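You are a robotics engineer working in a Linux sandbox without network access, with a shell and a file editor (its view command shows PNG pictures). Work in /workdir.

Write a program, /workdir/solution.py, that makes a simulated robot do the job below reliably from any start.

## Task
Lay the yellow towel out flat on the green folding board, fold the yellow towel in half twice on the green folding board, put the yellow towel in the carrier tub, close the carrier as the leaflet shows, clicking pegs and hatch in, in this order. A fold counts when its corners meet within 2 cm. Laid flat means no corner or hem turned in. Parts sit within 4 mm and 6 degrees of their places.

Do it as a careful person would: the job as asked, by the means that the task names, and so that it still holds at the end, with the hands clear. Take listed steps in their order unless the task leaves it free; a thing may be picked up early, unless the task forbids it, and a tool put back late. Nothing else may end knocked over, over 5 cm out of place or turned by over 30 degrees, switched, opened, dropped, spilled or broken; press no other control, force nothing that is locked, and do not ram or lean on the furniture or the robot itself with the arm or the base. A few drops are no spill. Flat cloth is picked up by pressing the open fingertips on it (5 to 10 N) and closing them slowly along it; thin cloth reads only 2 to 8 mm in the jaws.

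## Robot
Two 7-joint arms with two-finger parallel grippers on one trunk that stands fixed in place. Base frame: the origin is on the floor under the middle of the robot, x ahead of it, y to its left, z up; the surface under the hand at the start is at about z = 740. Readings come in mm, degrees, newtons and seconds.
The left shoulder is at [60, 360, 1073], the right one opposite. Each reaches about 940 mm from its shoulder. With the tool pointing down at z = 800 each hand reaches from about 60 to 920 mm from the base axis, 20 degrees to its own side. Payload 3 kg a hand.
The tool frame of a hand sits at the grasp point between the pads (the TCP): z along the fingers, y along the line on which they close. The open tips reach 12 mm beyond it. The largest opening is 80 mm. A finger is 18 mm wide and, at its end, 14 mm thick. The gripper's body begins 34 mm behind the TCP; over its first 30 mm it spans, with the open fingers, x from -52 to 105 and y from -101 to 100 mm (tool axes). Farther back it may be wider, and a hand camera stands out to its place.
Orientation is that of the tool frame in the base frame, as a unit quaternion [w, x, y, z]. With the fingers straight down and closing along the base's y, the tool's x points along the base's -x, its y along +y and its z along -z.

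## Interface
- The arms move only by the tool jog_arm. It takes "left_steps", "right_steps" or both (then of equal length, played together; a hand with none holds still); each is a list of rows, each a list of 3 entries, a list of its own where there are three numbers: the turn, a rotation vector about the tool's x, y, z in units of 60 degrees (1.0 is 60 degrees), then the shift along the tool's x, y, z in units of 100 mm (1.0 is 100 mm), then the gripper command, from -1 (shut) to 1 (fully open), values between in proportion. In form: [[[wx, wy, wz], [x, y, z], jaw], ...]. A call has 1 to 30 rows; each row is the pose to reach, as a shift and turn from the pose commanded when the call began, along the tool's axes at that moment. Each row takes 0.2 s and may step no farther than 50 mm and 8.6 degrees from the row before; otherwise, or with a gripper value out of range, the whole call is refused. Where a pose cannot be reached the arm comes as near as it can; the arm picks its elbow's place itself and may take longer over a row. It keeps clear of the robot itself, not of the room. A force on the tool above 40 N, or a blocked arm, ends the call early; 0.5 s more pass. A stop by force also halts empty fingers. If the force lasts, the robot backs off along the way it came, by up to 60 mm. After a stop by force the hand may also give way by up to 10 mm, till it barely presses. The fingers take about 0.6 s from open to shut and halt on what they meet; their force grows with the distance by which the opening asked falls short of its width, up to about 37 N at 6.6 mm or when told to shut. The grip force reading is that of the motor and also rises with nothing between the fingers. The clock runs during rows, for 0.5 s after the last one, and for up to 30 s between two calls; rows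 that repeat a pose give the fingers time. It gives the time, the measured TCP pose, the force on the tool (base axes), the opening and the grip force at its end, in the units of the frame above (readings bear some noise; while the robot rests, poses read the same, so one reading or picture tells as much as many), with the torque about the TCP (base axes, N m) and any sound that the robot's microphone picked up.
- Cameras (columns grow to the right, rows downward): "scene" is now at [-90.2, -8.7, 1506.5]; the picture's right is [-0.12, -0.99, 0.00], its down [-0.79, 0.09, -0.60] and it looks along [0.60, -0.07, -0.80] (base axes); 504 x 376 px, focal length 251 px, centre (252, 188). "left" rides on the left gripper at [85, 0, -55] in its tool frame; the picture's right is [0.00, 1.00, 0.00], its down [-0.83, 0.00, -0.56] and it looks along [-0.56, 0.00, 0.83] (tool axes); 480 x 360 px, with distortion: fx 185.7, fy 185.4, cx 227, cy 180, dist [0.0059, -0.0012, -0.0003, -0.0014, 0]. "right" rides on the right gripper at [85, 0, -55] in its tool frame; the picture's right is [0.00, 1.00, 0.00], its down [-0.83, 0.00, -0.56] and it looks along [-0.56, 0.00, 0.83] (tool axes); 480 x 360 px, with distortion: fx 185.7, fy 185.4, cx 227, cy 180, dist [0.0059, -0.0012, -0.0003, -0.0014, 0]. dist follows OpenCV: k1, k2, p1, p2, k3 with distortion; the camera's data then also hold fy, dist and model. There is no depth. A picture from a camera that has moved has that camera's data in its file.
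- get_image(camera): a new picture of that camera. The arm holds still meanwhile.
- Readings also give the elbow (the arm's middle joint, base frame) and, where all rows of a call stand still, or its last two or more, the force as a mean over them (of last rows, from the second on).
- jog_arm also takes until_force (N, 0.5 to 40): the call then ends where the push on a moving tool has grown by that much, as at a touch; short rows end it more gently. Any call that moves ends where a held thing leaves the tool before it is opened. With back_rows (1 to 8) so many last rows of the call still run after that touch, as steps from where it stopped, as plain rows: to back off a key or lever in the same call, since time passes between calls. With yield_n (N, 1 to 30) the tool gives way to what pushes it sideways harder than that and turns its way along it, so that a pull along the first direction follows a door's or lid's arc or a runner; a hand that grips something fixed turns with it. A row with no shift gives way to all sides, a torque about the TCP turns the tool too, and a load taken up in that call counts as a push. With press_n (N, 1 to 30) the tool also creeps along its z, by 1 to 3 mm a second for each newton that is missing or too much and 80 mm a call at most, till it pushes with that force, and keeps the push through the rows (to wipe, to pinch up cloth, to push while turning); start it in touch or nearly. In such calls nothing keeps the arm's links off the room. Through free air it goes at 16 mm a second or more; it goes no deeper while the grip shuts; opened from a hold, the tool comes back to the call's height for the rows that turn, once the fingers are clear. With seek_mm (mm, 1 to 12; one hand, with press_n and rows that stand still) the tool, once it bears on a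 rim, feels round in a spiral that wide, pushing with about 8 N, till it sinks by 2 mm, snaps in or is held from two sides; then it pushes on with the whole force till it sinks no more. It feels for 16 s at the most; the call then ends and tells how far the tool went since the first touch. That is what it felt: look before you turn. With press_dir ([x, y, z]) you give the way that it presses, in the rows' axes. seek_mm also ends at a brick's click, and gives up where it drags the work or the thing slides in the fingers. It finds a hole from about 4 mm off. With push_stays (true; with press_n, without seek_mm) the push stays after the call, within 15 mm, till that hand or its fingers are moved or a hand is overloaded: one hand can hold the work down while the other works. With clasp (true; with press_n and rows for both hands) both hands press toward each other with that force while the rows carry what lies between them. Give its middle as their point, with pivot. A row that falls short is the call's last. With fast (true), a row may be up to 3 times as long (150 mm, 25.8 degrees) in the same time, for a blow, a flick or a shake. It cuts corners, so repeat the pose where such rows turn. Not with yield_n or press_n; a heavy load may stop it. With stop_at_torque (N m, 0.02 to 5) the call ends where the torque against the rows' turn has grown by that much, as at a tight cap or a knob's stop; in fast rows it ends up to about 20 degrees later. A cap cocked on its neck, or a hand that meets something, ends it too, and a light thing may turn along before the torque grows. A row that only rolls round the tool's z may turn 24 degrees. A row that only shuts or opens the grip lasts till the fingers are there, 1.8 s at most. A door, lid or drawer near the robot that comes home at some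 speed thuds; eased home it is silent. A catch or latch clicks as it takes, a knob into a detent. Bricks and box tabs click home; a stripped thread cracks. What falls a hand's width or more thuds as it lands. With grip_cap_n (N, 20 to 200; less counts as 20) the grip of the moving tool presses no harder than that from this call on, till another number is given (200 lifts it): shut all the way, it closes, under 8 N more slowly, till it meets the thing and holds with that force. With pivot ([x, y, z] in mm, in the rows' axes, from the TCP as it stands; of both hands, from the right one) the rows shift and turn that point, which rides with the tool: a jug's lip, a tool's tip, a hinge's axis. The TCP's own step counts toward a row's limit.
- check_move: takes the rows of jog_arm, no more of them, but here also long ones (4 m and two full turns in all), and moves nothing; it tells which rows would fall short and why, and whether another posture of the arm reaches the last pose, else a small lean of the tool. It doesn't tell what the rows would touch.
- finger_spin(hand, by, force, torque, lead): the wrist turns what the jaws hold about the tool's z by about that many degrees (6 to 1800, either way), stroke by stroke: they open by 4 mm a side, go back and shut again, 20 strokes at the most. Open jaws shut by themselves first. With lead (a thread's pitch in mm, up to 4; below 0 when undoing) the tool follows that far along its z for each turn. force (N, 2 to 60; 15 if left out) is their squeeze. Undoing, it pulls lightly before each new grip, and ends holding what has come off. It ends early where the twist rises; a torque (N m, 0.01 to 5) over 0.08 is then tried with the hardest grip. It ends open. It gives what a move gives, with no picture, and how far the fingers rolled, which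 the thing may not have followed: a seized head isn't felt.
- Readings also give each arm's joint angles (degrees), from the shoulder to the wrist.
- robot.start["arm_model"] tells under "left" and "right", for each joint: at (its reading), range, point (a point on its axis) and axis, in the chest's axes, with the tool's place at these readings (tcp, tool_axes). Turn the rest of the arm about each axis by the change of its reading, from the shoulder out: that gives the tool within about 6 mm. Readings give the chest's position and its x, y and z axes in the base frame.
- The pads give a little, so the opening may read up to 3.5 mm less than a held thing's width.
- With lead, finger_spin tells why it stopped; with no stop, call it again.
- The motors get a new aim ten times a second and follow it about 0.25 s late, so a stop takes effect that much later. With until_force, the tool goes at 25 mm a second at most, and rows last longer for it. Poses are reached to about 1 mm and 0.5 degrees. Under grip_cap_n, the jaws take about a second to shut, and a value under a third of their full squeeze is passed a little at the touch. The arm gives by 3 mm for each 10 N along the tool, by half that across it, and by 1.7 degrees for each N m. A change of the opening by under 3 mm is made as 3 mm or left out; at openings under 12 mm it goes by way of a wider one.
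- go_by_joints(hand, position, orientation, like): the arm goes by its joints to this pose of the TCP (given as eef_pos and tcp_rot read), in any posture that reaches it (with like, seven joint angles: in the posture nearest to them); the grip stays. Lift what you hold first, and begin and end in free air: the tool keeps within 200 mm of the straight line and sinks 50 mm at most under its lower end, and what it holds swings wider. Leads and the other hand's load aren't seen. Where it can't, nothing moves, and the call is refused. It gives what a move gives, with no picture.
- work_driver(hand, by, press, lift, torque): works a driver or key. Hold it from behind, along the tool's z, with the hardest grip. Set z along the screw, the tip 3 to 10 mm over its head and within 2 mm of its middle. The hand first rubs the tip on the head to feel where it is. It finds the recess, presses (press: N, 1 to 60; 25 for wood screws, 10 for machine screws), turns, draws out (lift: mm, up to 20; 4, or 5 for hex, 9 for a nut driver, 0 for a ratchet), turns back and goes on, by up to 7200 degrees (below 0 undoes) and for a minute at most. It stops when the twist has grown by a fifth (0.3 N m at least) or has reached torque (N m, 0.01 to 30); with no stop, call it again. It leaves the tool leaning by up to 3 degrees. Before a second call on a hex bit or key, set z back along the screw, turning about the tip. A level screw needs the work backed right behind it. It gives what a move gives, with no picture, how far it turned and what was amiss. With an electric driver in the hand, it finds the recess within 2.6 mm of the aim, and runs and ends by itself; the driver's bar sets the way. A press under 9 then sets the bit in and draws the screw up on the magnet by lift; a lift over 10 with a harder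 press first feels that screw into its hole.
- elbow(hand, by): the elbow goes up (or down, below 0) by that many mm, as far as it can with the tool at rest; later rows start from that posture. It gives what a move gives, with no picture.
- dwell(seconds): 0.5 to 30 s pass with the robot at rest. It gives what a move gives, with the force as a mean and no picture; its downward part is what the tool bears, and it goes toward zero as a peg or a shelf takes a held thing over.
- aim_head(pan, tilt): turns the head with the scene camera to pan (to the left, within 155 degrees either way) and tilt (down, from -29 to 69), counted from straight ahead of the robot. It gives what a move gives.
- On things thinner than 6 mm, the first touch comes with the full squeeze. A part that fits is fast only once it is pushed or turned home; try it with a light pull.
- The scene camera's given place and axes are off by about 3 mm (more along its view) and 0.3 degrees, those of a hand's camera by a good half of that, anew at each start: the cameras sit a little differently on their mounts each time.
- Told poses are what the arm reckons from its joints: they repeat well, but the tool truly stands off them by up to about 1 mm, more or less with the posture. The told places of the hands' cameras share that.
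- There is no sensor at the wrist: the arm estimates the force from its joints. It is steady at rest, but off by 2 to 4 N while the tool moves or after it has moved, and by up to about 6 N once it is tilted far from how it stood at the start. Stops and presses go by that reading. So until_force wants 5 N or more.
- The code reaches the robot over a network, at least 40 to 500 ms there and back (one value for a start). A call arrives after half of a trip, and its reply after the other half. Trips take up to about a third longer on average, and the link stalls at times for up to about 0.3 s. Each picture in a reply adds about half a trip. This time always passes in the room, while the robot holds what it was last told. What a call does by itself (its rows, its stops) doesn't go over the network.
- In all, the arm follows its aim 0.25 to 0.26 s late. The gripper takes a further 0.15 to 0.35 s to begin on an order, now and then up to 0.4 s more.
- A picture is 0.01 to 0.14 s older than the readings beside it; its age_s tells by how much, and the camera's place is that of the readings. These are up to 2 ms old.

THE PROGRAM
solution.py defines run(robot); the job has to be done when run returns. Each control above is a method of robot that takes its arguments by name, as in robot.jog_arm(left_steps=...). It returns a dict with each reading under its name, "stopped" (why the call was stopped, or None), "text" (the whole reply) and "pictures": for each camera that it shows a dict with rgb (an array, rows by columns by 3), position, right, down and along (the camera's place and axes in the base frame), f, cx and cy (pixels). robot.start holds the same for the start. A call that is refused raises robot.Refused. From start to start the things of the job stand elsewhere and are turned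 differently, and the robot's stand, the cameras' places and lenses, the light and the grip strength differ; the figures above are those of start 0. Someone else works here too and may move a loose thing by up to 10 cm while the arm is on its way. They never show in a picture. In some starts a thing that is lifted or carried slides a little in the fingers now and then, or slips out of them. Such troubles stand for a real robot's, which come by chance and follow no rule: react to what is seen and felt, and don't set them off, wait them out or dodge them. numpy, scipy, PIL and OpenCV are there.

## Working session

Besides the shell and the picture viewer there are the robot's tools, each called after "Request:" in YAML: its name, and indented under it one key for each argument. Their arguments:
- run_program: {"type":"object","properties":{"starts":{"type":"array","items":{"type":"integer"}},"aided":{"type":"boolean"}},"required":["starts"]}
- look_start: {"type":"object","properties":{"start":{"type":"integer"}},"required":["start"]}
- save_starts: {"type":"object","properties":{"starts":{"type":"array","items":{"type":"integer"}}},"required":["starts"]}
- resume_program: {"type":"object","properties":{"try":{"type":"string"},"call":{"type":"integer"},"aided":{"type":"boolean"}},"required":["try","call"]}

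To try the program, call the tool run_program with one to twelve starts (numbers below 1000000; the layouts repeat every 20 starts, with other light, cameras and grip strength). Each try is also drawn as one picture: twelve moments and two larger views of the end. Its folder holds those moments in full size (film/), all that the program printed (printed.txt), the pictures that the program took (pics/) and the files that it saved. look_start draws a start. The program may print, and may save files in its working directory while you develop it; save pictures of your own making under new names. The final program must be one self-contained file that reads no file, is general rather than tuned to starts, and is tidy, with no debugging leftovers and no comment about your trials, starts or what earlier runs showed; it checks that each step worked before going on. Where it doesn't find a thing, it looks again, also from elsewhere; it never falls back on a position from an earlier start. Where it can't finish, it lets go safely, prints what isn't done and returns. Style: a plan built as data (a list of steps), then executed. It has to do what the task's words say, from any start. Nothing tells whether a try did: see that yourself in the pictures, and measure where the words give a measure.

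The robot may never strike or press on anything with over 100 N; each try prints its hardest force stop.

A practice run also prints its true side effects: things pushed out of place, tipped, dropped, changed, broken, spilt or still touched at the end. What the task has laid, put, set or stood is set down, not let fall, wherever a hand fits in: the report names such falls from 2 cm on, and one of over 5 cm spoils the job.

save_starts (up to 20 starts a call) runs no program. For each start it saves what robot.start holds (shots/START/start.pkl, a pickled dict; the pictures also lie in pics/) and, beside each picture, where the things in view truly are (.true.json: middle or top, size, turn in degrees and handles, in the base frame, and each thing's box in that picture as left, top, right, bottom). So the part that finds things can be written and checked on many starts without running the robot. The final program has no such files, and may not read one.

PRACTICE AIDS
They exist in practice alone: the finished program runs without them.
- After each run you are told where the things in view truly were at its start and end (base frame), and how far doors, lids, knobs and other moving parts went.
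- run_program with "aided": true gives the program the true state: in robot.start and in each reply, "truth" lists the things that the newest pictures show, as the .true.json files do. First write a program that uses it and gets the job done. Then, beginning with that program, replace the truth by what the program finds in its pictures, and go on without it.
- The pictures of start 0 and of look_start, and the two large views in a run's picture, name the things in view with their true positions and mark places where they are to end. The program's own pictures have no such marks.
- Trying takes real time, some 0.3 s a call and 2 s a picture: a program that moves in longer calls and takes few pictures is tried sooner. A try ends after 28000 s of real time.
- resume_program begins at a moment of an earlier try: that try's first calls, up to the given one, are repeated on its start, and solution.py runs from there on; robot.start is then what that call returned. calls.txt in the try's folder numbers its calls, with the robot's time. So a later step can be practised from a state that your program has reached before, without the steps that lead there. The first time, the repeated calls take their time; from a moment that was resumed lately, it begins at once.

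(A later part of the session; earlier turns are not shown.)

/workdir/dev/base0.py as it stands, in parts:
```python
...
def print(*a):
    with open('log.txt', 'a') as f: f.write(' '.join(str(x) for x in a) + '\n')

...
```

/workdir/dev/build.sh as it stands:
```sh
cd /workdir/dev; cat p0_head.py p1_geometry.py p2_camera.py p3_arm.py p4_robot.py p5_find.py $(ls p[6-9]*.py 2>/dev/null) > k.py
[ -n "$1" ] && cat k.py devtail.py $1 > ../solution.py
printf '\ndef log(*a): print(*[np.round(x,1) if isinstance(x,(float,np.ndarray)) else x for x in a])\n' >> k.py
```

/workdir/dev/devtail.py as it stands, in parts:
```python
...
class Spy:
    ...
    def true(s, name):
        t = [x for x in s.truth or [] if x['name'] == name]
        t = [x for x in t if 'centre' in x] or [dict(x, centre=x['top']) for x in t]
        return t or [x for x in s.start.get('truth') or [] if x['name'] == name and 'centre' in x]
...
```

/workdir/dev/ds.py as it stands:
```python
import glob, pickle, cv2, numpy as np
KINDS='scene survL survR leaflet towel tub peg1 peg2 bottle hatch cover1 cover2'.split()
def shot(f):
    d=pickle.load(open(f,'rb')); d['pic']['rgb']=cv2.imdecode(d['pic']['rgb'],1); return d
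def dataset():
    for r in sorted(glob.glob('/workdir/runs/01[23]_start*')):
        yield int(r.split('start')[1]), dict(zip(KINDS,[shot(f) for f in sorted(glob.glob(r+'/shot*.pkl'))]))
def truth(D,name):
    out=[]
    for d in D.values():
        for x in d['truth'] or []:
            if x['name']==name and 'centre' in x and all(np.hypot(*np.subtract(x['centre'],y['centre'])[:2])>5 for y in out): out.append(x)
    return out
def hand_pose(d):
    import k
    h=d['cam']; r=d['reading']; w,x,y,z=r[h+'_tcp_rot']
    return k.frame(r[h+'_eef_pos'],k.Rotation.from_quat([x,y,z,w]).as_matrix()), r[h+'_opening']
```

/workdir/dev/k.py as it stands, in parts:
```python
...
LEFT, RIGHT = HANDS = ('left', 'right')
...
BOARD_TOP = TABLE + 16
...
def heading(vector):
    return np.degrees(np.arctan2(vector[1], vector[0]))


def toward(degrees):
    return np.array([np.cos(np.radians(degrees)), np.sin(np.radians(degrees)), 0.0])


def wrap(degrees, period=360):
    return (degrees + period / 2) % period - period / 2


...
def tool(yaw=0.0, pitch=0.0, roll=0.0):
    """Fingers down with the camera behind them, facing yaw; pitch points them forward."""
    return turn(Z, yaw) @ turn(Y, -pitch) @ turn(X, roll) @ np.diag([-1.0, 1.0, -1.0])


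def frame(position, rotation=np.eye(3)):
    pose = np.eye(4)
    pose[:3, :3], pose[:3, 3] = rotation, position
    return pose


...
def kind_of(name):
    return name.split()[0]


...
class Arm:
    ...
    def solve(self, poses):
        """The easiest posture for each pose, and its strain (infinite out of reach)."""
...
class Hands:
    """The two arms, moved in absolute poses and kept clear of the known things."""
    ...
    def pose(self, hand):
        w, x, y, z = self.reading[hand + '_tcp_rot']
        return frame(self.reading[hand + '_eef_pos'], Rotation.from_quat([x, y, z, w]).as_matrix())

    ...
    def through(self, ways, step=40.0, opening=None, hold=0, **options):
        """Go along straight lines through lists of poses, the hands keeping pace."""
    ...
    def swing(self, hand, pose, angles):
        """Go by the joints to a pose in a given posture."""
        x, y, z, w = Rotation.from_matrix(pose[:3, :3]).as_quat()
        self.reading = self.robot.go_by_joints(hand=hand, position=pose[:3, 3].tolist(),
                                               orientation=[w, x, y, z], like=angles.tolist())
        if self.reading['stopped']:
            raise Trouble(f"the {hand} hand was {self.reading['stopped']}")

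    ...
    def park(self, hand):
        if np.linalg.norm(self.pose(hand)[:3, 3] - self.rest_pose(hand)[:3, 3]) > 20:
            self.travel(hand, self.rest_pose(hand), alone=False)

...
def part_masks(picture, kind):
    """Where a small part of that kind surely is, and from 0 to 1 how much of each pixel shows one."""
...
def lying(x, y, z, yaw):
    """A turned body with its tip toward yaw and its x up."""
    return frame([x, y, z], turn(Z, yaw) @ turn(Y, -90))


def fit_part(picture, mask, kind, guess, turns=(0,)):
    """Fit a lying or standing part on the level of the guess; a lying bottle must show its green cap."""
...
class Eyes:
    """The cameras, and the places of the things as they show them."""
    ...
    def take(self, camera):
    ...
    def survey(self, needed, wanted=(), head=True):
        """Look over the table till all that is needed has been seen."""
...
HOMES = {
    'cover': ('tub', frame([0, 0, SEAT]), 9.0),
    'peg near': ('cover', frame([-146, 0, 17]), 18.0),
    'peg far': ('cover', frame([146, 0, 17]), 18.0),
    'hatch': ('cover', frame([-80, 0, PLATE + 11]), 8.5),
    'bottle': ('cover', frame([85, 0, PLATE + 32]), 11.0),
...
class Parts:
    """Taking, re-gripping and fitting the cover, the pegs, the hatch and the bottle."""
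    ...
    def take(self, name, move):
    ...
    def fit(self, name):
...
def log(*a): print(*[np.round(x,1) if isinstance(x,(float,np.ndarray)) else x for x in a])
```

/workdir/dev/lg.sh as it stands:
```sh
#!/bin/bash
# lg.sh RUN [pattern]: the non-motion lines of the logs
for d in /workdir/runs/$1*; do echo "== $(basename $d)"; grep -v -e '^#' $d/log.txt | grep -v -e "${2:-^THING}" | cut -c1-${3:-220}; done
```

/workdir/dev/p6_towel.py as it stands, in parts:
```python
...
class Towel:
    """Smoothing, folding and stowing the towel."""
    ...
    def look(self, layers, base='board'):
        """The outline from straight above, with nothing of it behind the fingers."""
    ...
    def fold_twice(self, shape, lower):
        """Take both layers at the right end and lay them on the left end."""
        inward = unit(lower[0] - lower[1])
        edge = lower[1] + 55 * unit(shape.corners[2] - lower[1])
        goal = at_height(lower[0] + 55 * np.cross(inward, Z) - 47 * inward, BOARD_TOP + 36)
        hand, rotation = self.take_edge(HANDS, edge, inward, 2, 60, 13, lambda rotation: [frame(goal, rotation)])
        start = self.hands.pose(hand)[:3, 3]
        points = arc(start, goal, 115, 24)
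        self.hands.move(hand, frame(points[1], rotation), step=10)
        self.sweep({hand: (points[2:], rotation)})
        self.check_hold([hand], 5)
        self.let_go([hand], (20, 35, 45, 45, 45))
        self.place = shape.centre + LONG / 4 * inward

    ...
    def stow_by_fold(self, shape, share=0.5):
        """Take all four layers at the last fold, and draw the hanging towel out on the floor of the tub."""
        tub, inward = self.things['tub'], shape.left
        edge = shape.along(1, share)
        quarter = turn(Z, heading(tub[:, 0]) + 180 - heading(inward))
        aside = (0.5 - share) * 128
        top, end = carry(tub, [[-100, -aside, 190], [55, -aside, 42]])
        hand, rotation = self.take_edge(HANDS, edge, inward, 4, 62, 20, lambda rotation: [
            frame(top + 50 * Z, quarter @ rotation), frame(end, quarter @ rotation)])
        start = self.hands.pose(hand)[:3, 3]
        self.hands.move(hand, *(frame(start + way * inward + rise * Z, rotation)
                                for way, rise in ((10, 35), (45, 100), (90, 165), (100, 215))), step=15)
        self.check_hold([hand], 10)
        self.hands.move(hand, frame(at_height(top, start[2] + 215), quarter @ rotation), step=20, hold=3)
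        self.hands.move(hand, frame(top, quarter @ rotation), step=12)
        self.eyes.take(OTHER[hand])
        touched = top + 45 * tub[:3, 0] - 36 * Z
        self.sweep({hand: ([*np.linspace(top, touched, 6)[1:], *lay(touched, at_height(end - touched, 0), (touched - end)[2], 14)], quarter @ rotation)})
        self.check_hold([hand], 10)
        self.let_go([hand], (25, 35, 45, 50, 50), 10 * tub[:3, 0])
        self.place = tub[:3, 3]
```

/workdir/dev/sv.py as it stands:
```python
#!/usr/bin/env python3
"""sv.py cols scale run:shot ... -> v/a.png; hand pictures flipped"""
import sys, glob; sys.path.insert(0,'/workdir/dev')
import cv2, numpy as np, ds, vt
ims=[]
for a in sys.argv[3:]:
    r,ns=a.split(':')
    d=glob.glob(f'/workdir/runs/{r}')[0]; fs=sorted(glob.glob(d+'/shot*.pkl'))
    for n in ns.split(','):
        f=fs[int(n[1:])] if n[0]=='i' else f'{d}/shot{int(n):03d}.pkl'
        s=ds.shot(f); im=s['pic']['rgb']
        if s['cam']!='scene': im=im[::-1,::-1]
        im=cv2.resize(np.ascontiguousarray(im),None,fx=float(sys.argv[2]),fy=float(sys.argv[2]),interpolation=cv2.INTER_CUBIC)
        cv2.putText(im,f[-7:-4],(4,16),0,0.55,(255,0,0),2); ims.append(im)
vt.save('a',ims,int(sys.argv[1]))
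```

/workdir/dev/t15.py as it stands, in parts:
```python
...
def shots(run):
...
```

```bash
cd /workdir/dev; python3 - <<'E'
s=open('p6_towel.py').read()
s=s.replace("frame(top + 50 * Z, quarter @ rotation), frame(end, quarter @ rotation)])","frame(top + 50 * Z, quarter @ rotation), frame(end + 25 * Z, quarter @ rotation)])")
s=s.replace("- 47 * inward, BOARD_TOP + 36)","- 51 * inward, BOARD_TOP + 36)")
open('p6_towel.py','w').write(s)
E
cat > d3.py <<'E'
NAMES = {'cover': 'carrier cover', 'tub': 'carrier tub', 'peg': 'cover peg', 'hatch': 'feeding hatch', 'bottle': 'drinking bottle'}
def report(robot, H, *names):
    for n in names:
        log('   TRUE', n, *[f"{np.round(t['centre'],1).tolist()} y{t.get('yaw')}" for t in robot.true(NAMES[kind_of(n)])], '| est', *([H.things[n][:3, 3], heading(H.things[n][:, 0])] if n in H.things else []))
def run(robot):
    robot = Spy(robot)
    H = Hands(robot); E = Eyes(robot, H); T = Towel(H, E); P = Parts(H, E)
    try:
        E.survey(['board', 'tub', 'cover'], ['leaflet', 'peg-block', 'bottle-block', 'hatch', 'bottle', 'peg near', 'peg far'])
        for name in HOMES:
            log('== FIT', name, robot.n)
            P.fit(name)
            if name == 'cover': E.look('cover'); report(robot, H, 'tub')
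            else: E.take('scene')
            report(robot, H, name)
    except Exception:
        log(traceback.format_exc()[-400:])
E
sh build.sh d3.py
```

```text
(no output)
```

Request:
run_program:
  starts: [0,1,3]
  aided: true

```text
start 0: the program ran to its end; ended at 113 s after 65 calls; force stops 0; side effects: carrier peg1 is still touched; picture: runs/018_start0/film.png
truly, at the start (base frame, mm): yellow towel middle [444.0, 5.0, 764.0], its own corners [[580.0, -128.0, 759.0], [565.0, 176.0, 759.0], [404.0, 37.0, 764.0], [322.0, -129.0, 759.0]], 77% lying open; green folding board top [422.0, -27.0, 756.0], turned 90.0 degrees; carrier tub top [448.0, 328.0, 744.0], turned -90.0 degrees; carrier cover middle [465.0, -421.0, 795.0], turned 179.0 degrees; drinking bottle middle [643.0, 28.0, 757.0], turned 43.0 degrees; cover peg middle [653.0, 325.0, 750.0], turned 34.0 degrees; cover peg middle [649.0, 112.0, 750.0], turned 96.0 degrees; feeding hatch middle [657.0, -285.0, 776.0], turned 102.0 degrees; peg block middle [635.0, 213.0, 751.0], turned -90.0 degrees; carrier tub middle [448.0, 328.0, 771.0], turned -90.0 degrees; bottle block middle [650.0, -253.0, 757.0], turned -78.0 degrees; leaflet middle [813.0, 35.0, 873.0], turned -90.0 degrees; green folding board middle [422.0, -27.0, 748.0], turned -90.0 degrees
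truly, at the end (base frame, mm): yellow towel middle [444.0, 5.0, 764.0], its own corners [[580.0, -128.0, 759.0], [565.0, 176.0, 759.0], [404.0, 37.0, 764.0], [322.0, -129.0, 759.0]], 77% lying open; green folding board top [422.0, -27.0, 756.0], turned 90.0 degrees; carrier cover middle [448.0, 328.0, 848.0], turned -90.0 degrees; drinking bottle middle [643.0, 28.0, 757.0], turned 43.0 degrees; cover peg middle [653.0, 325.0, 750.0], turned 34.0 degrees; cover peg middle [520.0, -300.0, 1046.0], turned 27.0 degrees; feeding hatch middle [657.0, -285.0, 776.0], turned 102.0 degrees; bottle block middle [650.0, -253.0, 757.0], turned -78.0 degrees; green folding board middle [422.0, -27.0, 748.0], turned -90.0 degrees; carrier tub middle [448.0, 328.0, 771.0], turned -90.0 degrees

start 1: the program ran to its end; ended at 310 s after 187 calls; force stops 0; side effects: none; picture: runs/018_start1/film.png
truly, at the start (base frame, mm): yellow towel middle [541.0, -67.0, 764.0], its own corners [[672.0, -204.0, 759.0], [666.0, 101.0, 759.0], [501.0, -34.0, 764.0], [415.0, -198.0, 759.0]], 77% lying open; green folding board top [533.0, -50.0, 756.0], turned 90.0 degrees; carrier tub top [548.0, 278.0, 744.0], turned -90.0 degrees; carrier cover middle [488.0, -441.0, 795.0], turned -1.0 degrees; drinking bottle middle [801.0, -411.0, 757.0], turned 103.0 degrees; cover peg middle [838.0, 141.0, 750.0], turned 162.0 degrees; cover peg middle [725.0, -134.0, 750.0], turned 121.0 degrees; feeding hatch middle [745.0, -279.0, 776.0], turned 97.0 degrees; carrier tub middle [548.0, 278.0, 771.0], turned -90.0 degrees; peg block middle [735.0, 163.0, 751.0], turned -90.0 degrees; green folding board middle [533.0, -50.0, 748.0], turned -90.0 degrees; bottle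 block middle [741.0, -246.0, 757.0], turned -83.0 degrees
truly, at the end (base frame, mm): yellow towel middle [541.0, -67.0, 764.0], its own corners [[672.0, -205.0, 759.0], [666.0, 101.0, 759.0], [503.0, -29.0, 764.0], [415.0, -198.0, 759.0]], 76% lying open; green folding board top [533.0, -50.0, 756.0], turned 90.0 degrees; carrier tub top [548.0, 278.0, 744.0], turned -90.0 degrees; carrier cover middle [549.0, 279.0, 848.0], turned -90.0 degrees; drinking bottle middle [634.0, 279.0, 882.0], turned -42.0 degrees; cover peg middle [402.0, 279.0, 803.0], turned -169.0 degrees; feeding hatch middle [469.0, 279.0, 873.0], turned -149.0 degrees; carrier tub middle [548.0, 278.0, 771.0], turned -90.0 degrees; peg block middle [735.0, 163.0, 751.0], turned -90.0 degrees; green folding board middle [533.0, -50.0, 748.0], turned -90.0 degrees

start 3: the program ran to its end; ended at 342 s after 165 calls; force stops 0; side effects: none; picture: runs/018_start3/film.png
truly, at the start (base frame, mm): yellow towel middle [494.0, -95.0, 764.0], its own corners [[630.0, -228.0, 758.0], [615.0, 76.0, 759.0], [454.0, -63.0, 764.0], [372.0, -229.0, 759.0]], 77% lying open; green folding board top [470.0, -97.0, 756.0], turned 89.0 degrees; carrier tub top [498.0, 228.0, 744.0], turned -90.0 degrees; carrier cover middle [474.0, -508.0, 795.0], turned -167.0 degrees; drinking bottle middle [687.0, -255.0, 790.0], turned -97.0 degrees; cover peg middle [694.0, 270.0, 750.0], turned 6.0 degrees; cover peg middle [772.0, 200.0, 750.0], turned 0.0 degrees; feeding hatch middle [679.0, -325.0, 776.0], turned 83.0 degrees; bottle block middle [683.0, -293.0, 757.0], turned -97.0 degrees; green folding board middle [470.0, -97.0, 748.0], turned -91.0 degrees; carrier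 tub middle [498.0, 228.0, 771.0], turned -90.0 degrees; peg block middle [685.0, 113.0, 751.0], turned -90.0 degrees; leaflet middle [847.0, -102.0, 873.0], turned -87.0 degrees
truly, at the end (base frame, mm): yellow towel middle [494.0, -95.0, 764.0], its own corners [[630.0, -228.0, 758.0], [615.0, 76.0, 759.0], [454.0, -63.0, 764.0], [372.0, -229.0, 759.0]], 77% lying open; green folding board top [470.0, -97.0, 756.0], turned 89.0 degrees; carrier cover middle [499.0, 227.0, 848.0], turned -91.0 degrees; drinking bottle middle [584.0, 227.0, 882.0], turned -61.0 degrees; cover peg middle [354.0, 229.0, 803.0], turned -152.0 degrees; feeding hatch middle [419.0, 228.0, 873.0], turned 11.0 degrees; carrier tub middle [500.0, 228.0, 771.0], turned -91.0 degrees; peg block middle [685.0, 113.0, 751.0], turned -90.0 degrees; green folding board middle [470.0, -97.0, 748.0], turned -91.0 degrees; leaflet middle [847.0, -102.0, 873.0], turned -87.0 degrees
```

```bash
cd /workdir; dev/lg.sh 018 '^SHAPE' 200
```

```text
== 018_start0
== FIT cover 8
PLAN cover direct 0.1 best 0.1 right home  take z [0.,0.,-10.] 0.0 put z [0.,0.,-10.] 0.1 w 14 40 [0.,0.,102.]
PLAN cover direct 0.2 best 0.2 right home  take z [0.,0.,-10.] 0.0 put z [0.,0.,-10.] 0.2 w 14 40 [0.,0.,102.]
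CORR cover [0.2,-0.,0.] 0.0 96.1
LACK -0.3
   TRUE tub [448.0, 328.0, 771.0] y-90.0 | est [447.5,327.6,740.] -0.1
   TRUE cover [448.0, 328.0, 848.0] y-90.0 | est [448.2,327.6,793.] 0.2
== FIT peg near 31
PLAN peg near direct inf best 4.2 left relay [548.4,248.9,876.] take z [0.,-0.,-10.] 1.2 put z [0.,-0.,-10.] 0.0 w 35 53 [6.,0.,-9.]
CORR peg near [-0.6,0.4,0.] 0.7 91.1
PLAN peg near direct 1.3 best 1.3 right home  take z [0.,9.4,-3.4] 1.3 put z [3.4,0.,-9.4] 0.1 w 20.0 40.0 [4.1,0.,7.9]
CORR peg near [-0.5,3.4,0.] 0.5 87.8
^^^^^^^^^^^^^^^^^^^^^^^^^^^^^^^^^^^^^^^^^^^^^
  File "solution.py", line 658, in travel
    self.travel(hand, goal, angles, alone=False, detour=False)
    ~~~~~~~~~~~^^^^^^^^^^^^^^^^^^^^^^^^^^^^^^^^^^^^^^^^^^^^^^^
  File "solution.py", line 656, in travel
    raise Trouble(f'the {hand} hand finds no way to {goal[:3, 3].round()}')
<run_path>.Trouble: the right hand finds no way to [298. 327. 858.]

== 018_start1
== FIT cover 8
PLAN cover direct 0.0 best 0.0 right home  take z [-2.6,0.1,-9.7] 0.0 put z [0.,2.6,-9.7] 0.0 w 14 40 [0.,0.,102.]
PLAN cover direct 0.0 best 0.0 right home  take z [-2.6,0.1,-9.7] 0.0 put z [-0.,2.6,-9.7] 0.0 w 14 40 [0.,0.,102.]
CORR cover [0.9,1.2,0.] 0.1 93.0
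LACK 0.5
   TRUE tub [548.0, 278.0, 771.0] y-90.0 | est [546.6,277.,740.] 0.3
   TRUE cover [547.0, 277.0, 848.0] y-90.0 | est [548.,278.,793.] 0.3
== FIT peg near 31
PLAN peg near direct inf best 2.8 left relay [648.4,199.5,876.] take z [2.5,-0.8,-9.7] 0.2 put z [0.,-2.6,-9.7] 0.0 w 20.0 40.0 [-5.4,0.,0.]
CORR peg near [0.6,-0.4,0.] 0.0 86.5
PLAN peg near direct 1.2 best 1.2 right home  take z [-0.1,9.4,-3.4] 1.1 put z [3.4,0.,-9.4] 0.1 w 20.0 40.0 [4.1,0.,7.9]
CORR peg near [-2.,5.,0.] 0.7 94.3
LACK -1.3
LACK push -2.5
   TRUE peg near [402.0, 278.0, 803.0] y-169.0 [725.0, -134.0, 750.0] y121.0 | est [402.,277.2,810.] 0.3
== FIT peg far 72
PLAN peg far direct inf best 3.3 right relay [510.9,198.8,876.] take z [0.,0.,-10.] 0.4 put z [0.,0.,-10.] 0.0 w 20.0 40.0 [3.5,0.,0.]
CORR peg far [0.6,0.5,0.] 1.5 86.7
PLAN peg far direct 1.4 best 1.4 left home  take z [0.,9.4,-3.4] 1.4 put z [-3.4,-0.,-9.4] 0.0 w 20.0 40.0 [4.1,0.,7.9]
CORR peg far [1.2,7.1,0.] 0.2 89.2
    | stopped in row 14 (left hand): the force on the tool changed by as much as was asked; the commanded pose now lies on the row's line, as far along as the tool got
LACK 5.9
    | heard: snap
LACK push -1.7
   TRUE peg far [402.0, 278.0, 803.0] y-169.0 [694.0, 278.0, 802.0] y-11.0 | est [694.,278.8,810.] 0.3
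== FIT hatch 115
PLAN hatch direct 0.0 best 0.0 right home  take z [0.,0.,-10.] 0.0 put z [0.,0.,-10.] 0.0 w 20.0 40.0 [0.,0.,5.5]
CORR hatch [-0.3,-0.1,0.] 0.0 93.3
    | stopped in row 9 (right hand): the force on the tool changed by as much as was asked; the commanded pose now lies on the row's line, as far along as the tool got
LACK 3.4
    | heard: snap
LACK push -1.3
   TRUE hatch [468.0, 279.0, 873.0] y-149.0 | est [468.,277.6,877.] 0.3
== FIT bottle 140
PLAN bottle direct inf best 1.8 right relay [533.5,-23.5,773.] take z [4.9,1.2,-8.7] 0.1 put z [-0.,-5.,-8.7] 0.1 w 34.0 54.0 [0.,0.,15.]
CORR bottle [-1.3,0.3,0.] 0.4 91.4
    | stopped in row 6 (right hand): the force on the tool changed by as much as was asked; the commanded pose now lies on the row's line, as far along as the tool got
PLAN bottle direct 0.2 best 0.2 left home  take z [-0.,5.7,-8.2] 0.1 put z [-6.6,-4.8,-5.7] 0.1 w 34.0 54.0 [0.,0.,15.]
CORR bottle [-0.1,2.,0.] 0.3 79.2
LACK -1.1
   TRUE bottle [634.0, 279.0, 882.0] y-42.0 | est [633.,278.4,898.] 0.3
== 018_start3
== FIT cover 8
PLAN cover direct 0.0 best 0.0 right home  take z [0.,0.,-10.] 0.0 put z [0.,0.,-10.] 0.0 w 14 40 [0.,0.,102.]
PLAN cover direct 0.0 best 0.0 right home  take z [0.,0.,-10.] 0.0 put z [0.,0.,-10.] 0.0 w 14 40 [0.,0.,102.]
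CORR cover [0.,-0.2,0.] 0.0 94.3
LACK -0.4
   TRUE tub [498.0, 228.0, 771.0] y-90.0 | est [497.8,227.6,740.] 0.1
   TRUE cover [498.0, 229.0, 848.0] y-90.0 | est [497.9,228.,793.] 0.4
== FIT peg near 31
PLAN peg near direct inf best 2.9 left relay [598.4,149.6,876.] take z [-2.6,-0.3,-9.7] 0.2 put z [0.,-2.6,-9.7] 0.0 w 20.0 40.0 [-5.4,0.,0.]
CORR peg near [-0.1,1.3,0.] 0.0 83.7
PLAN peg near direct 1.2 best 1.2 right home  take z [-0.1,9.4,-3.4] 1.2 put z [3.4,0.,-9.4] 0.1 w 20.0 40.0 [4.1,0.,7.9]
CORR peg near [2.,5.5,0.] 2.6 93.7
LACK -1.0
LACK push -2.7
   TRUE peg near [352.0, 229.0, 803.0] y-167.0 [772.0, 200.0, 750.0] y0.0 | est [351.9,227.1,810.] 0.4
== FIT peg far 73
PLAN peg far direct inf best 2.8 left relay [534.9,307.2,876.] take z [0.,1.6,-9.9] 0.0 put z [-0.,0.,-10.] 0.0 w 35 53 [6.,0.,-9.]
CORR peg far [-0.6,0.3,0.] 0.6 88.6
PLAN peg far direct 1.0 best 1.0 left home  take z [-0.,-9.4,-3.4] 1.0 put z [-3.4,-0.,-9.4] 0.0 w 20.0 40.0 [4.1,0.,7.9]
CORR peg far [0.3,-6.5,0.] 0.0 88.4
LACK -0.2
LACK push -4.2
   TRUE peg far [355.0, 229.0, 803.0] y-154.0 | est [643.9,228.9,810.] 0.4
== FIT hatch 115
PLAN hatch direct 0.0 best 0.0 right home  take z [-1.5,2.1,-9.7] 0.0 put z [1.5,2.1,-9.7] 0.0 w 20.0 40.0 [-0.,0.,7.4]
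CORR hatch [1.7,-1.5,0.] 0.0 85.9
    | stopped in row 8 (right hand): the force on the tool changed by as much as was asked; the commanded pose now lies on the row's line, as far along as the tool got
LACK 8.3
    | the right tool went since the first touch: [0.5, 0.6, -4.9]
    | stopped in row 2 (right hand): it sank and bears again, or is held from two sides; the commanded pose is now the measured one
LACK seek 3.5
    | heard: snap
LACK push 0.7
   TRUE hatch [420.0, 230.0, 873.0] y11.0 | est [417.9,227.5,877.] 0.4
== FIT bottle 142
PLAN bottle direct 0.0 best 0.0 right home  take z [3.3,1.,-9.4] 0.0 put z [2.,2.8,-9.4] 0.0 w 34.0 54.0 [0.,0.,15.]
CORR bottle [4.2,1.5,-0.] 0.0 77.8
    | stopped in row 19 (right hand): the force on the tool changed by as much as was asked; the commanded pose now lies on the row's line, as far along as the tool got
LACK 8.4
    | the right tool went since the first touch: [3.5, 0.5, -11.0]
    | stopped in row 2 (right hand): it sank and bears again, or is held from two sides; the commanded pose is now the measured one
LACK seek -2.6
   TRUE bottle [584.0, 227.0, 882.0] y-61.0 | est [582.9,228.5,898.] 0.4
```

```bash
cd /workdir; sed -n '/^CORR peg near \[-2/,/== FIT peg far/p' runs/018_start1/log.txt | cut -c1-200; sed -n '/^CORR peg far \[1.2/,/== FIT hatch/p' runs/018_start1/log.txt | cut -c1-200; ls runs/018_start1 | tr '\n' ' '
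```

```text
CORR peg near [-2.,5.,0.] 0.7 94.3
#57 t100 jog r [645.6,157.1,921.7] F [-1,-2,0] op 40.0 g 0 J [4,52,40,89,72,33,-126]  
#58 t102 jog r [646.1,182.2,897.7] F [-1,-2,0] op 40.0 g 0 J [8,57,40,84,72,31,-128]  
#59 t103 jog r [646.1,197.3,880.] F [0,-1,0] op 40.0 g 0 J [11,60,39,80,70,30,-127]  {'until_force': 10}
#60 t104 jog r [646.3,197.9,879.9] F [0,0,1] op 18.9 g 27 J [11,61,39,80,70,30,-127]  
#61 t106 jog r [645.9,197.6,924.7] F [0,-1,1] op 18.9 g 27 J [10,55,39,82,70,30,-123]  
#62 t107 jog r [645.4,197.9,995.] F [-1,0,0] op 18.9 g 27 J [9,48,40,84,68,32,-116]  
#63 t110 go_ r [397.9,277.1,963.] F [-1,-2,0] op 18.9 g 27 J [61,33,5,90,-27,52,-99]  
#64 t112 jog r [397.8,277.8,858.] F [-2,-1,0] op 18.9 g 27 J [62,42,4,91,-31,42,-94]  
#65 picture right
#66 t113 jog r [397.6,276.7,843.7] F [0,-1,1] op 18.9 g 27 J [62,43,4,91,-32,41,-93]  
#67 t116 jog r [398.,277.4,816.6] F [-1,-1,1] op 18.9 g 27 J [62,46,3,90,-33,39,-91]  {'until_force': 7}
LACK -1.3
#68 t119 jog r [398.2,278.,815.4] F [-4,-14,31] op 18.9 g 27 J [62,47,3,90,-33,39,-91]  {'press_n': 30, 'press_dir': [-0.34075718263669125, -0.00034594637831136165, 0.9401512765521344]}
LACK push -2.5
#69 picture right
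#70 t122 jog r [397.7,278.4,816.3] F [0,-1,0] op 40.0 g 0 J [62,46,3,90,-33,39,-91]  
#71 t124 jog r [384.7,276.7,866.] F [0,0,0] op 40.0 g 0 J [62,40,5,93,-32,43,-92]  
#72 picture scene
   TRUE peg near [402.0, 278.0, 803.0] y-169.0 [725.0, -134.0, 750.0] y121.0 | est [402.,277.2,810.] 0.3
== FIT peg far 72
CORR peg far [1.2,7.1,0.] 0.2 89.2
#100 t172 jog l [513.4,157.8,922.4] F [-3,1,1] op 40.0 g 0 J [-10,59,67,103,-75,132,-193]  
#101 t173 jog l [512.6,182.3,896.9] F [-4,1,1] op 40.0 g 0 J [-13,59,65,107,-77,129,-192]  
#102 t174 jog l [513.6,197.1,880.4] F [-3,2,1] op 40.0 g 0 J [-15,60,65,108,-78,128,-192]  {'until_force': 10}
#103 t176 jog l [513.7,197.2,880.3] F [-3,2,2] op 18.9 g 27 J [-15,60,65,108,-78,128,-192]  
#104 t178 jog l [512.6,196.8,924.8] F [-3,1,3] op 18.9 g 27 J [-17,56,68,110,-76,130,-194]  
#105 t179 jog l [513.,197.6,1064.8] F [-3,2,1] op 18.9 g 27 J [-23,45,80,108,-72,137,-204]  
#106 t185 go_ l [698.,278.8,1068.2] F [-1,0,0] op 18.9 g 27 J [8,32,-2,71,3,97,6]  
#107 t187 jog l [696.8,278.6,857.8] F [-1,-1,0] op 18.9 g 27 J [10,43,-4,85,5,73,4]  
#108 picture left
#109 t188 jog l [699.,279.4,843.3] F [-1,-1,1] op 18.9 g 27 J [10,44,-4,84,5,72,4]  
#110 t192 jog l [699.3,278.9,823.8] F [2,-1,1] op 18.9 g 27 J [10,46,-4,84,5,69,4]  {'until_force': 7}
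    | stopped in row 14 (left hand): the force on the tool changed by as much as was asked; the commanded pose now lies on the row's line, as far along as the tool got
LACK 5.9
#111 t195 jog l [701.3,278.5,816.2] F [-4,2,29] op 18.9 g 27 J [9,47,-4,83,5,69,4]  {'press_n': 30, 'press_dir': [-0.3348716411946859, -0.0006792528218959146, 0.9422635101388471]}
    | heard: snap
LACK push -1.7
#112 picture left
#113 t197 jog l [700.8,278.3,816.5] F [0,-1,0] op 40.0 g 0 J [10,47,-4,84,5,68,4]  
#114 t199 jog l [713.1,278.8,868.4] F [-1,0,-1] op 40.0 g 0 J [9,45,-4,78,5,77,4]  
#115 picture scene
   TRUE peg far [402.0, 278.0, 803.0] y-169.0 [694.0, 278.0, 802.0] y-11.0 | est [694.,278.8,810.] 0.3
== FIT hatch 115
calls.txt film film.png log.txt pics printed.txt shot003.pkl shot005.pkl shot008.pkl shot010.pkl shot012.pkl shot014.pkl shot023.pkl shot026.pkl shot031.pkl shot034.pkl shot038.pkl shot052.pkl shot056.pkl shot065.pkl shot069.pkl shot072.pkl shot077.pkl shot081.pkl shot095.pkl shot099.pkl shot108.pkl shot112.pkl shot115.pkl shot120.pkl shot124.pkl shot133.pkl shot137.pkl shot140.pkl shot145.pkl shot149.pkl shot166.pkl shot172.pkl shot181.pkl shot184.pkl shot187.pkl solution.py 
```

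View /workdir/runs/018_start1/film.png

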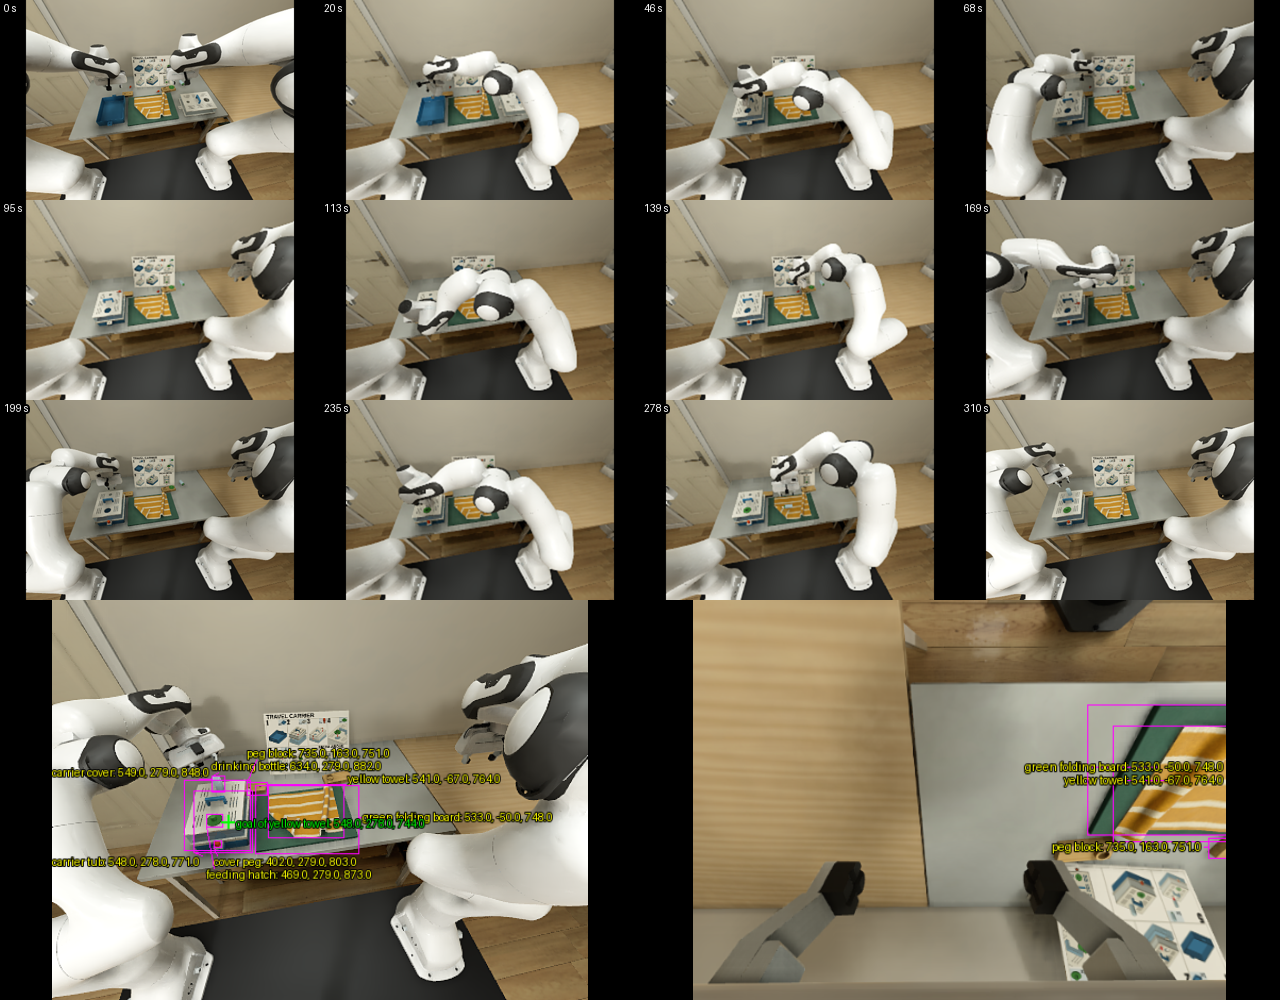

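```bash
cd /workdir/dev; cat > t20.py <<'E'
from t15 import *
np.set_printoptions(precision=1)
for run,ns in (('018_start1',(52,56,95,99)),('018_start3',None),('018_start0',None)):
    S=shots(run)
    for n,p,d in S:
        if p.hand is None: continue
        for t in d['truth'] or []:
            if t['name']=='cover peg' and 'centre' in t and abs(t['centre'][2]-876)<3 and np.linalg.norm(p.position-t['centre'])<230:
                c=np.array(t['centre'],float); true=lying(*(c-9*toward(t['yaw'])),t['yaw'])
                core,mask=part_masks(p,'peg'); pose,ov=fit_part(p,mask,'peg',lying(*true[:2,3],876,t['yaw']))
                print(run,n,'true',true[:3,3],t['yaw'],'err',(pose-true)[:3,3],round(wrap(heading(-pose[:,2])-t['yaw'])),round(ov,2),'eye',p.position-c)
E
python3 t20.py; cd ..; python3 dev/sv.py 3 1.2 018_start1:52,56,65,69,108,112
```

```text
018_start1 52 true [656. 208. 876.] -180.0 err [-7.8 -5.2  0. ] 64 0.7 eye [-50.5  -6.1 169.2]
018_start1 56 true [656. 208. 876.] -180.0 err [-8.   7.3  0. ] -5 0.62 eye [   0.4 -134.5  -15.1]
018_start1 95 true [504. 209. 876.] 0.0 err [  7.1 -10.4   0. ] 39 0.62 eye [-55.2 -10.2 170.6]
018_start1 99 true [504. 209. 876.] 0.0 err [ 8.1 -0.8  0. ] 6 0.6 eye [  -1.8 -136.4  -14.5]
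018_start3 54 true [605.  159.2 876. ] -179.0 err [-8.3 -6.4  0. ] 62 0.68 eye [-49.9  -7.8 175. ]
018_start3 57 true [605.  159.2 876. ] -179.0 err [-7.1 -2.4  0. ] -91 0.94 eye [   2.6 -137.6  -15.7]
018_start3 96 true [525. 298. 876.] 0.0 err [7.6 9.7 0. ] -37 0.62 eye [-52.1  10.2 174.6]
018_start3 99 true [525. 298. 876.] 0.0 err [ 7.5 -5.2  0. ] -11 0.59 eye [ -0.2 141.3 -14. ]
018_start0 52 true [554.  257.8 876. ] 179.0 err [-7.8 -5.8  0. ] 63 0.7 eye [-48.5  -7.4 169.2]
018_start0 56 true [554.  257.8 876. ] 179.0 err [-8.7 -4.3  0. ] -89 0.88 eye [  -1.1 -139.9  -15.5]
```

View /workdir/v/a.png

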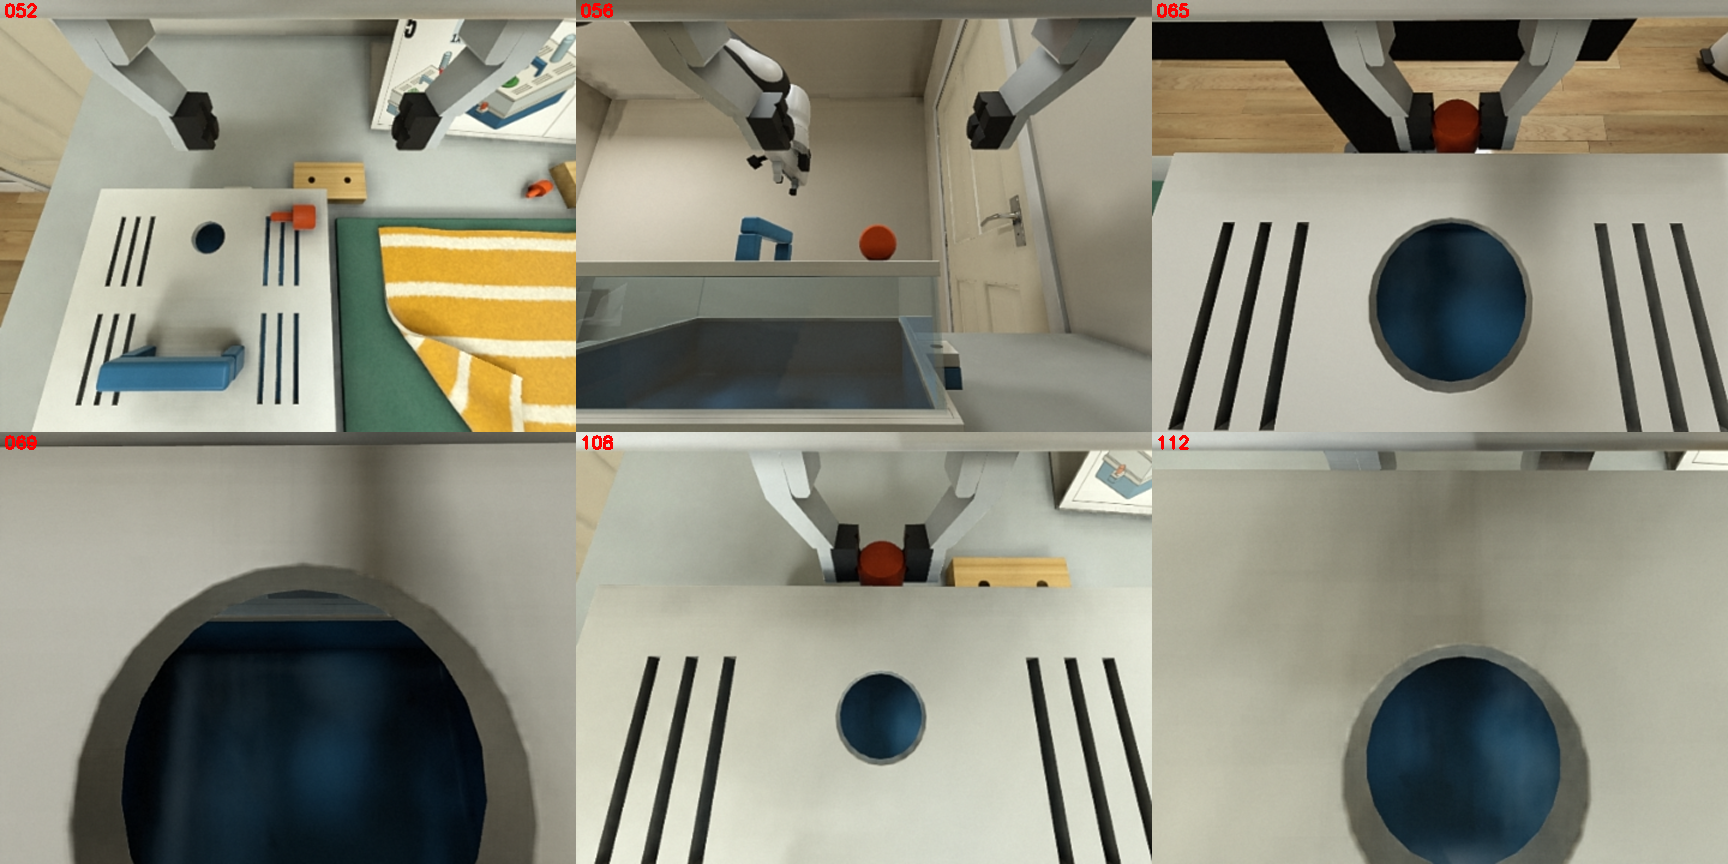

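```bash
cd /workdir; sed -n '/^CORR peg near \[-0.5/,$p' runs/018_start0/log.txt | cut -c1-250 | head -16;  sed -n '/^CORR peg far \[0.3/,/== FIT hatch/p' runs/018_start3/log.txt | cut -c1-200 | tail -12; grep -h -B3 -A1 heard runs/018_start3/log.txt | cut -c1-200; sed -n '/^CORR bottle \[4.2/,$p' runs/018_start3/log.txt | cut -c1-160
```

```text
CORR peg near [-0.5,3.4,0.] 0.5 87.8
#57 t100 jog r [544.8,206.1,922.] F [3,3,2] op 39.9 g 0 J [8,47,44,99,91,25,-142]  
#58 t102 jog r [545.2,229.1,897.] F [3,3,2] op 39.9 g 0 J [12,52,43,94,91,24,-142]  
#59 t103 jog r [545.2,245.1,880.5] F [3,4,2] op 39.9 g 0 J [15,55,42,90,91,23,-143]  {'until_force': 10}
#60 t105 jog r [545.2,245.1,880.5] F [3,4,2] op 18.9 g 37 J [15,55,42,90,91,23,-143]  
#61 t107 jog r [545.1,244.8,924.8] F [2,3,2] op 18.9 g 37 J [14,50,43,92,90,22,-138]  
#62 t108 jog r [545.4,244.3,959.4] F [2,3,1] op 18.9 g 37 J [13,46,43,94,88,22,-134]  
#63 go_by_joints REFUSED it found no way there; nothing moved
#64 t112 go_ r [520.,-300.,1059.7] F [0,1,1] op 18.9 g 37 J [7,-14,1,135,0,58,7]  
#65 go_by_joints REFUSED it found no way there; nothing moved
^^^^^^^^^^^^^^^^^^^^^^^^^^^^^^^^^^^^^^^^^^^^^
  File "solution.py", line 658, in travel
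    self.travel(hand, goal, angles, alone=False, detour=False)
    ~~~~~~~~~~~^^^^^^^^^^^^^^^^^^^^^^^^^^^^^^^^^^^^^^^^^^^^^^^
  File "solution.py", line 656, in travel
    raise Trouble(f'the {hand} hand finds no way to {goal[:3, 3].round()}')
#108 picture left
#109 t228 jog l [648.,228.8,843.2] F [0,1,-2] op 18.8 g 39 J [14,37,-3,97,7,66,8]  
#110 t232 jog l [648.7,229.1,817.7] F [3,1,0] op 18.8 g 39 J [14,40,-3,97,7,63,8]  {'until_force': 7}
LACK -0.2
#111 t235 jog l [653.9,228.8,813.7] F [3,4,30] op 18.8 g 39 J [14,40,-3,96,6,62,8]  {'press_n': 30, 'press_dir': [-0.34077300163270763, 0.004525189990991611, 0.9401347158858562]}
LACK push -4.2
#112 picture left
#113 t239 jog l [652.8,228.6,817.1] F [2,4,-2] op 39.8 g 0 J [14,40,-3,96,6,63,8]  
#114 t241 jog l [663.3,229.7,861.2] F [0,2,-4] op 39.8 g 0 J [14,38,-3,93,6,69,8]  
#115 picture scene
   TRUE peg far [355.0, 229.0, 803.0] y-154.0 | est [643.9,228.9,810.] 0.4
== FIT hatch 115
    | stopped in row 2 (right hand): it sank and bears again, or is held from two sides; the commanded pose is now the measured one
LACK seek 3.5
#138 t289 jog r [419.3,228.6,885.1] F [-5,-9,30] op 18.8 g 39 J [62,32,-4,108,0,24,6]  {'press_n': 30, 'press_dir': [0.2702619383639112, 0.011672622086098344, 0.962716071625179]}
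    | heard: snap
LACK push 0.7
CORR bottle [4.2,1.5,-0.] 0.0 77.8
#150 t310 jog r [676.,-259.3,886.9] F [0,0,2] op 53.8 g 0 J [11,23,0,125,13,13,-20]  
#151 t311 jog r [685.3,-256.,846.2] F [1,-1,1] op 53.8 g 0 J [10,29,1,122,14,9,-20]  
#152 t314 jog r [690.6,-254.8,818.2] F [1,2,2] op 53.8 g 0 J [9,34,1,120,13,7,-21]  {'until_force': 10}
#153 t316 jog r [690.7,-254.9,818.3] F [2,2,2] op 33.3 g 39 J [9,33,1,120,13,7,-21]  
#154 t318 jog r [689.7,-253.9,864.1] F [0,1,-1] op 33.3 g 39 J [11,27,-1,122,12,12,-19]  
#155 t319 jog r [690.,-253.9,899.6] F [0,1,0] op 33.3 g 39 J [12,23,-2,122,11,16,-17]  
#156 t322 go_ r [582.8,228.3,997.9] F [0,-1,1] op 33.3 g 39 J [51,37,-4,81,7,42,-10]  
#157 t323 jog r [583.2,228.1,963.1] F [0,1,1] op 33.3 g 39 J [51,40,-3,83,7,38,-11]  
#158 picture right
#159 t325 jog r [582.4,228.6,948.3] F [1,0,3] op 33.3 g 39 J [51,41,-3,83,7,36,-11]  
#160 t330 jog r [583.,229.,921.4] F [2,0,2] op 33.3 g 39 J [50,43,-3,83,7,34,-11]  {'until_force': 7}
    | stopped in row 19 (right hand): the force on the tool changed by as much as was asked; the commanded pose now lies on the row's line, as far along as the 
LACK 8.4
#161 t336 jog r [586.4,229.2,910.4] F [1,0,3] op 33.3 g 39 J [50,45,-3,82,6,33,-11]  {'press_n': 12, 'press_dir': [0.3425991931573342, 0.0018696354210928912, 0.
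    | the right tool went since the first touch: [3.5, 0.5, -11.0]
    | stopped in row 2 (right hand): it sank and bears again, or is held from two sides; the commanded pose is now the measured one
LACK seek -2.6
#162 picture right
#163 t339 jog r [586.4,229.2,910.3] F [1,0,2] op 54.3 g 0 J [50,45,-2,82,6,33,-11]  
#164 t341 jog r [578.9,217.4,976.9] F [2,1,1] op 54.3 g 0 J [50,36,-3,86,6,38,-10]  
#165 picture scene
   TRUE bottle [584.0, 227.0, 882.0] y-61.0 | est [582.9,228.5,898.] 0.4
```

```bash
cd /workdir/dev; cat > d4.py <<'E'
def run(robot):
    robot = Spy(robot)
    H = Hands(robot)
    def check(hand, goal):
        local = np.linalg.inv(H.pose(hand)) @ goal
        row = [(np.degrees(Rotation.from_matrix(local[:3, :3]).as_rotvec()) / 60).tolist(), (local[:3, 3] / 100).tolist(), 1]
        r = robot.r.check_move(**{hand + '_steps': [row]})
        log(hand, goal[:3, 3], goal[:3, 2] * 10, {k: v for k, v in r.items() if k not in ('text', 'pictures', 'truth')}, r['text'][:400])
    H.park(LEFT)
    for x in (400, 340, 298):
        for z in (963, 858):
            g = frame([x, 327, z], tool(180, -20))
            check(RIGHT, g)
    for x in (400, 350, 320, 298):
        g = frame([x, 327, 963], tool(180, -20))
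        (a,), (s,) = H.arms[RIGHT].solve([g])
        try: H.swing(RIGHT, g, a); log(H.reading['right_elbow'], H.reading['left_elbow'])
        except robot.Refused: pass
    for x in (330, 310, 298, 280, 260):
        H.through({RIGHT: [frame([x, 327, 963], tool(180, -20))]})
    H.through({RIGHT: [frame([298, 327, 963], tool(180, -20)), frame([298, 327, 860], tool(180, -20))]})
E
sh build.sh d4.py
```

```text
(no output)
```

Request:
run_program:
  starts: [0]

```text
start 0: the program ran to its end; ended at 15 s after 17 calls; force stops 0; side effects: none; picture: runs/019_start0/film.png
truly, at the start (base frame, mm): yellow towel middle [444.0, 5.0, 764.0], its own corners [[580.0, -128.0, 759.0], [565.0, 176.0, 759.0], [404.0, 37.0, 764.0], [322.0, -129.0, 759.0]], 77% lying open; green folding board top [422.0, -27.0, 756.0], turned 90.0 degrees; carrier tub top [448.0, 328.0, 744.0], turned -90.0 degrees; carrier cover middle [465.0, -421.0, 795.0], turned 179.0 degrees; drinking bottle middle [643.0, 28.0, 757.0], turned 43.0 degrees; cover peg middle [653.0, 325.0, 750.0], turned 34.0 degrees; cover peg middle [649.0, 112.0, 750.0], turned 96.0 degrees; feeding hatch middle [657.0, -285.0, 776.0], turned 102.0 degrees; peg block middle [635.0, 213.0, 751.0], turned -90.0 degrees; carrier tub middle [448.0, 328.0, 771.0], turned -90.0 degrees; bottle block middle [650.0, -253.0, 757.0], turned -78.0 degrees; leaflet middle [813.0, 35.0, 873.0], turned -90.0 degrees; green folding board middle [422.0, -27.0, 748.0], turned -90.0 degrees
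truly, at the end (base frame, mm): yellow towel middle [444.0, 5.0, 764.0], its own corners [[580.0, -128.0, 759.0], [565.0, 176.0, 759.0], [404.0, 37.0, 764.0], [322.0, -129.0, 759.0]], 77% lying open; green folding board top [422.0, -27.0, 756.0], turned 90.0 degrees; carrier tub top [448.0, 328.0, 744.0], turned -90.0 degrees; carrier cover middle [465.0, -421.0, 795.0], turned 179.0 degrees; drinking bottle middle [643.0, 28.0, 757.0], turned 43.0 degrees; cover peg middle [653.0, 325.0, 750.0], turned 34.0 degrees; cover peg middle [649.0, 112.0, 750.0], turned 96.0 degrees; carrier tub middle [448.0, 328.0, 771.0], turned -90.0 degrees; peg block middle [635.0, 213.0, 751.0], turned -90.0 degrees; green folding board middle [422.0, -27.0, 748.0], turned -90.0 degrees
```

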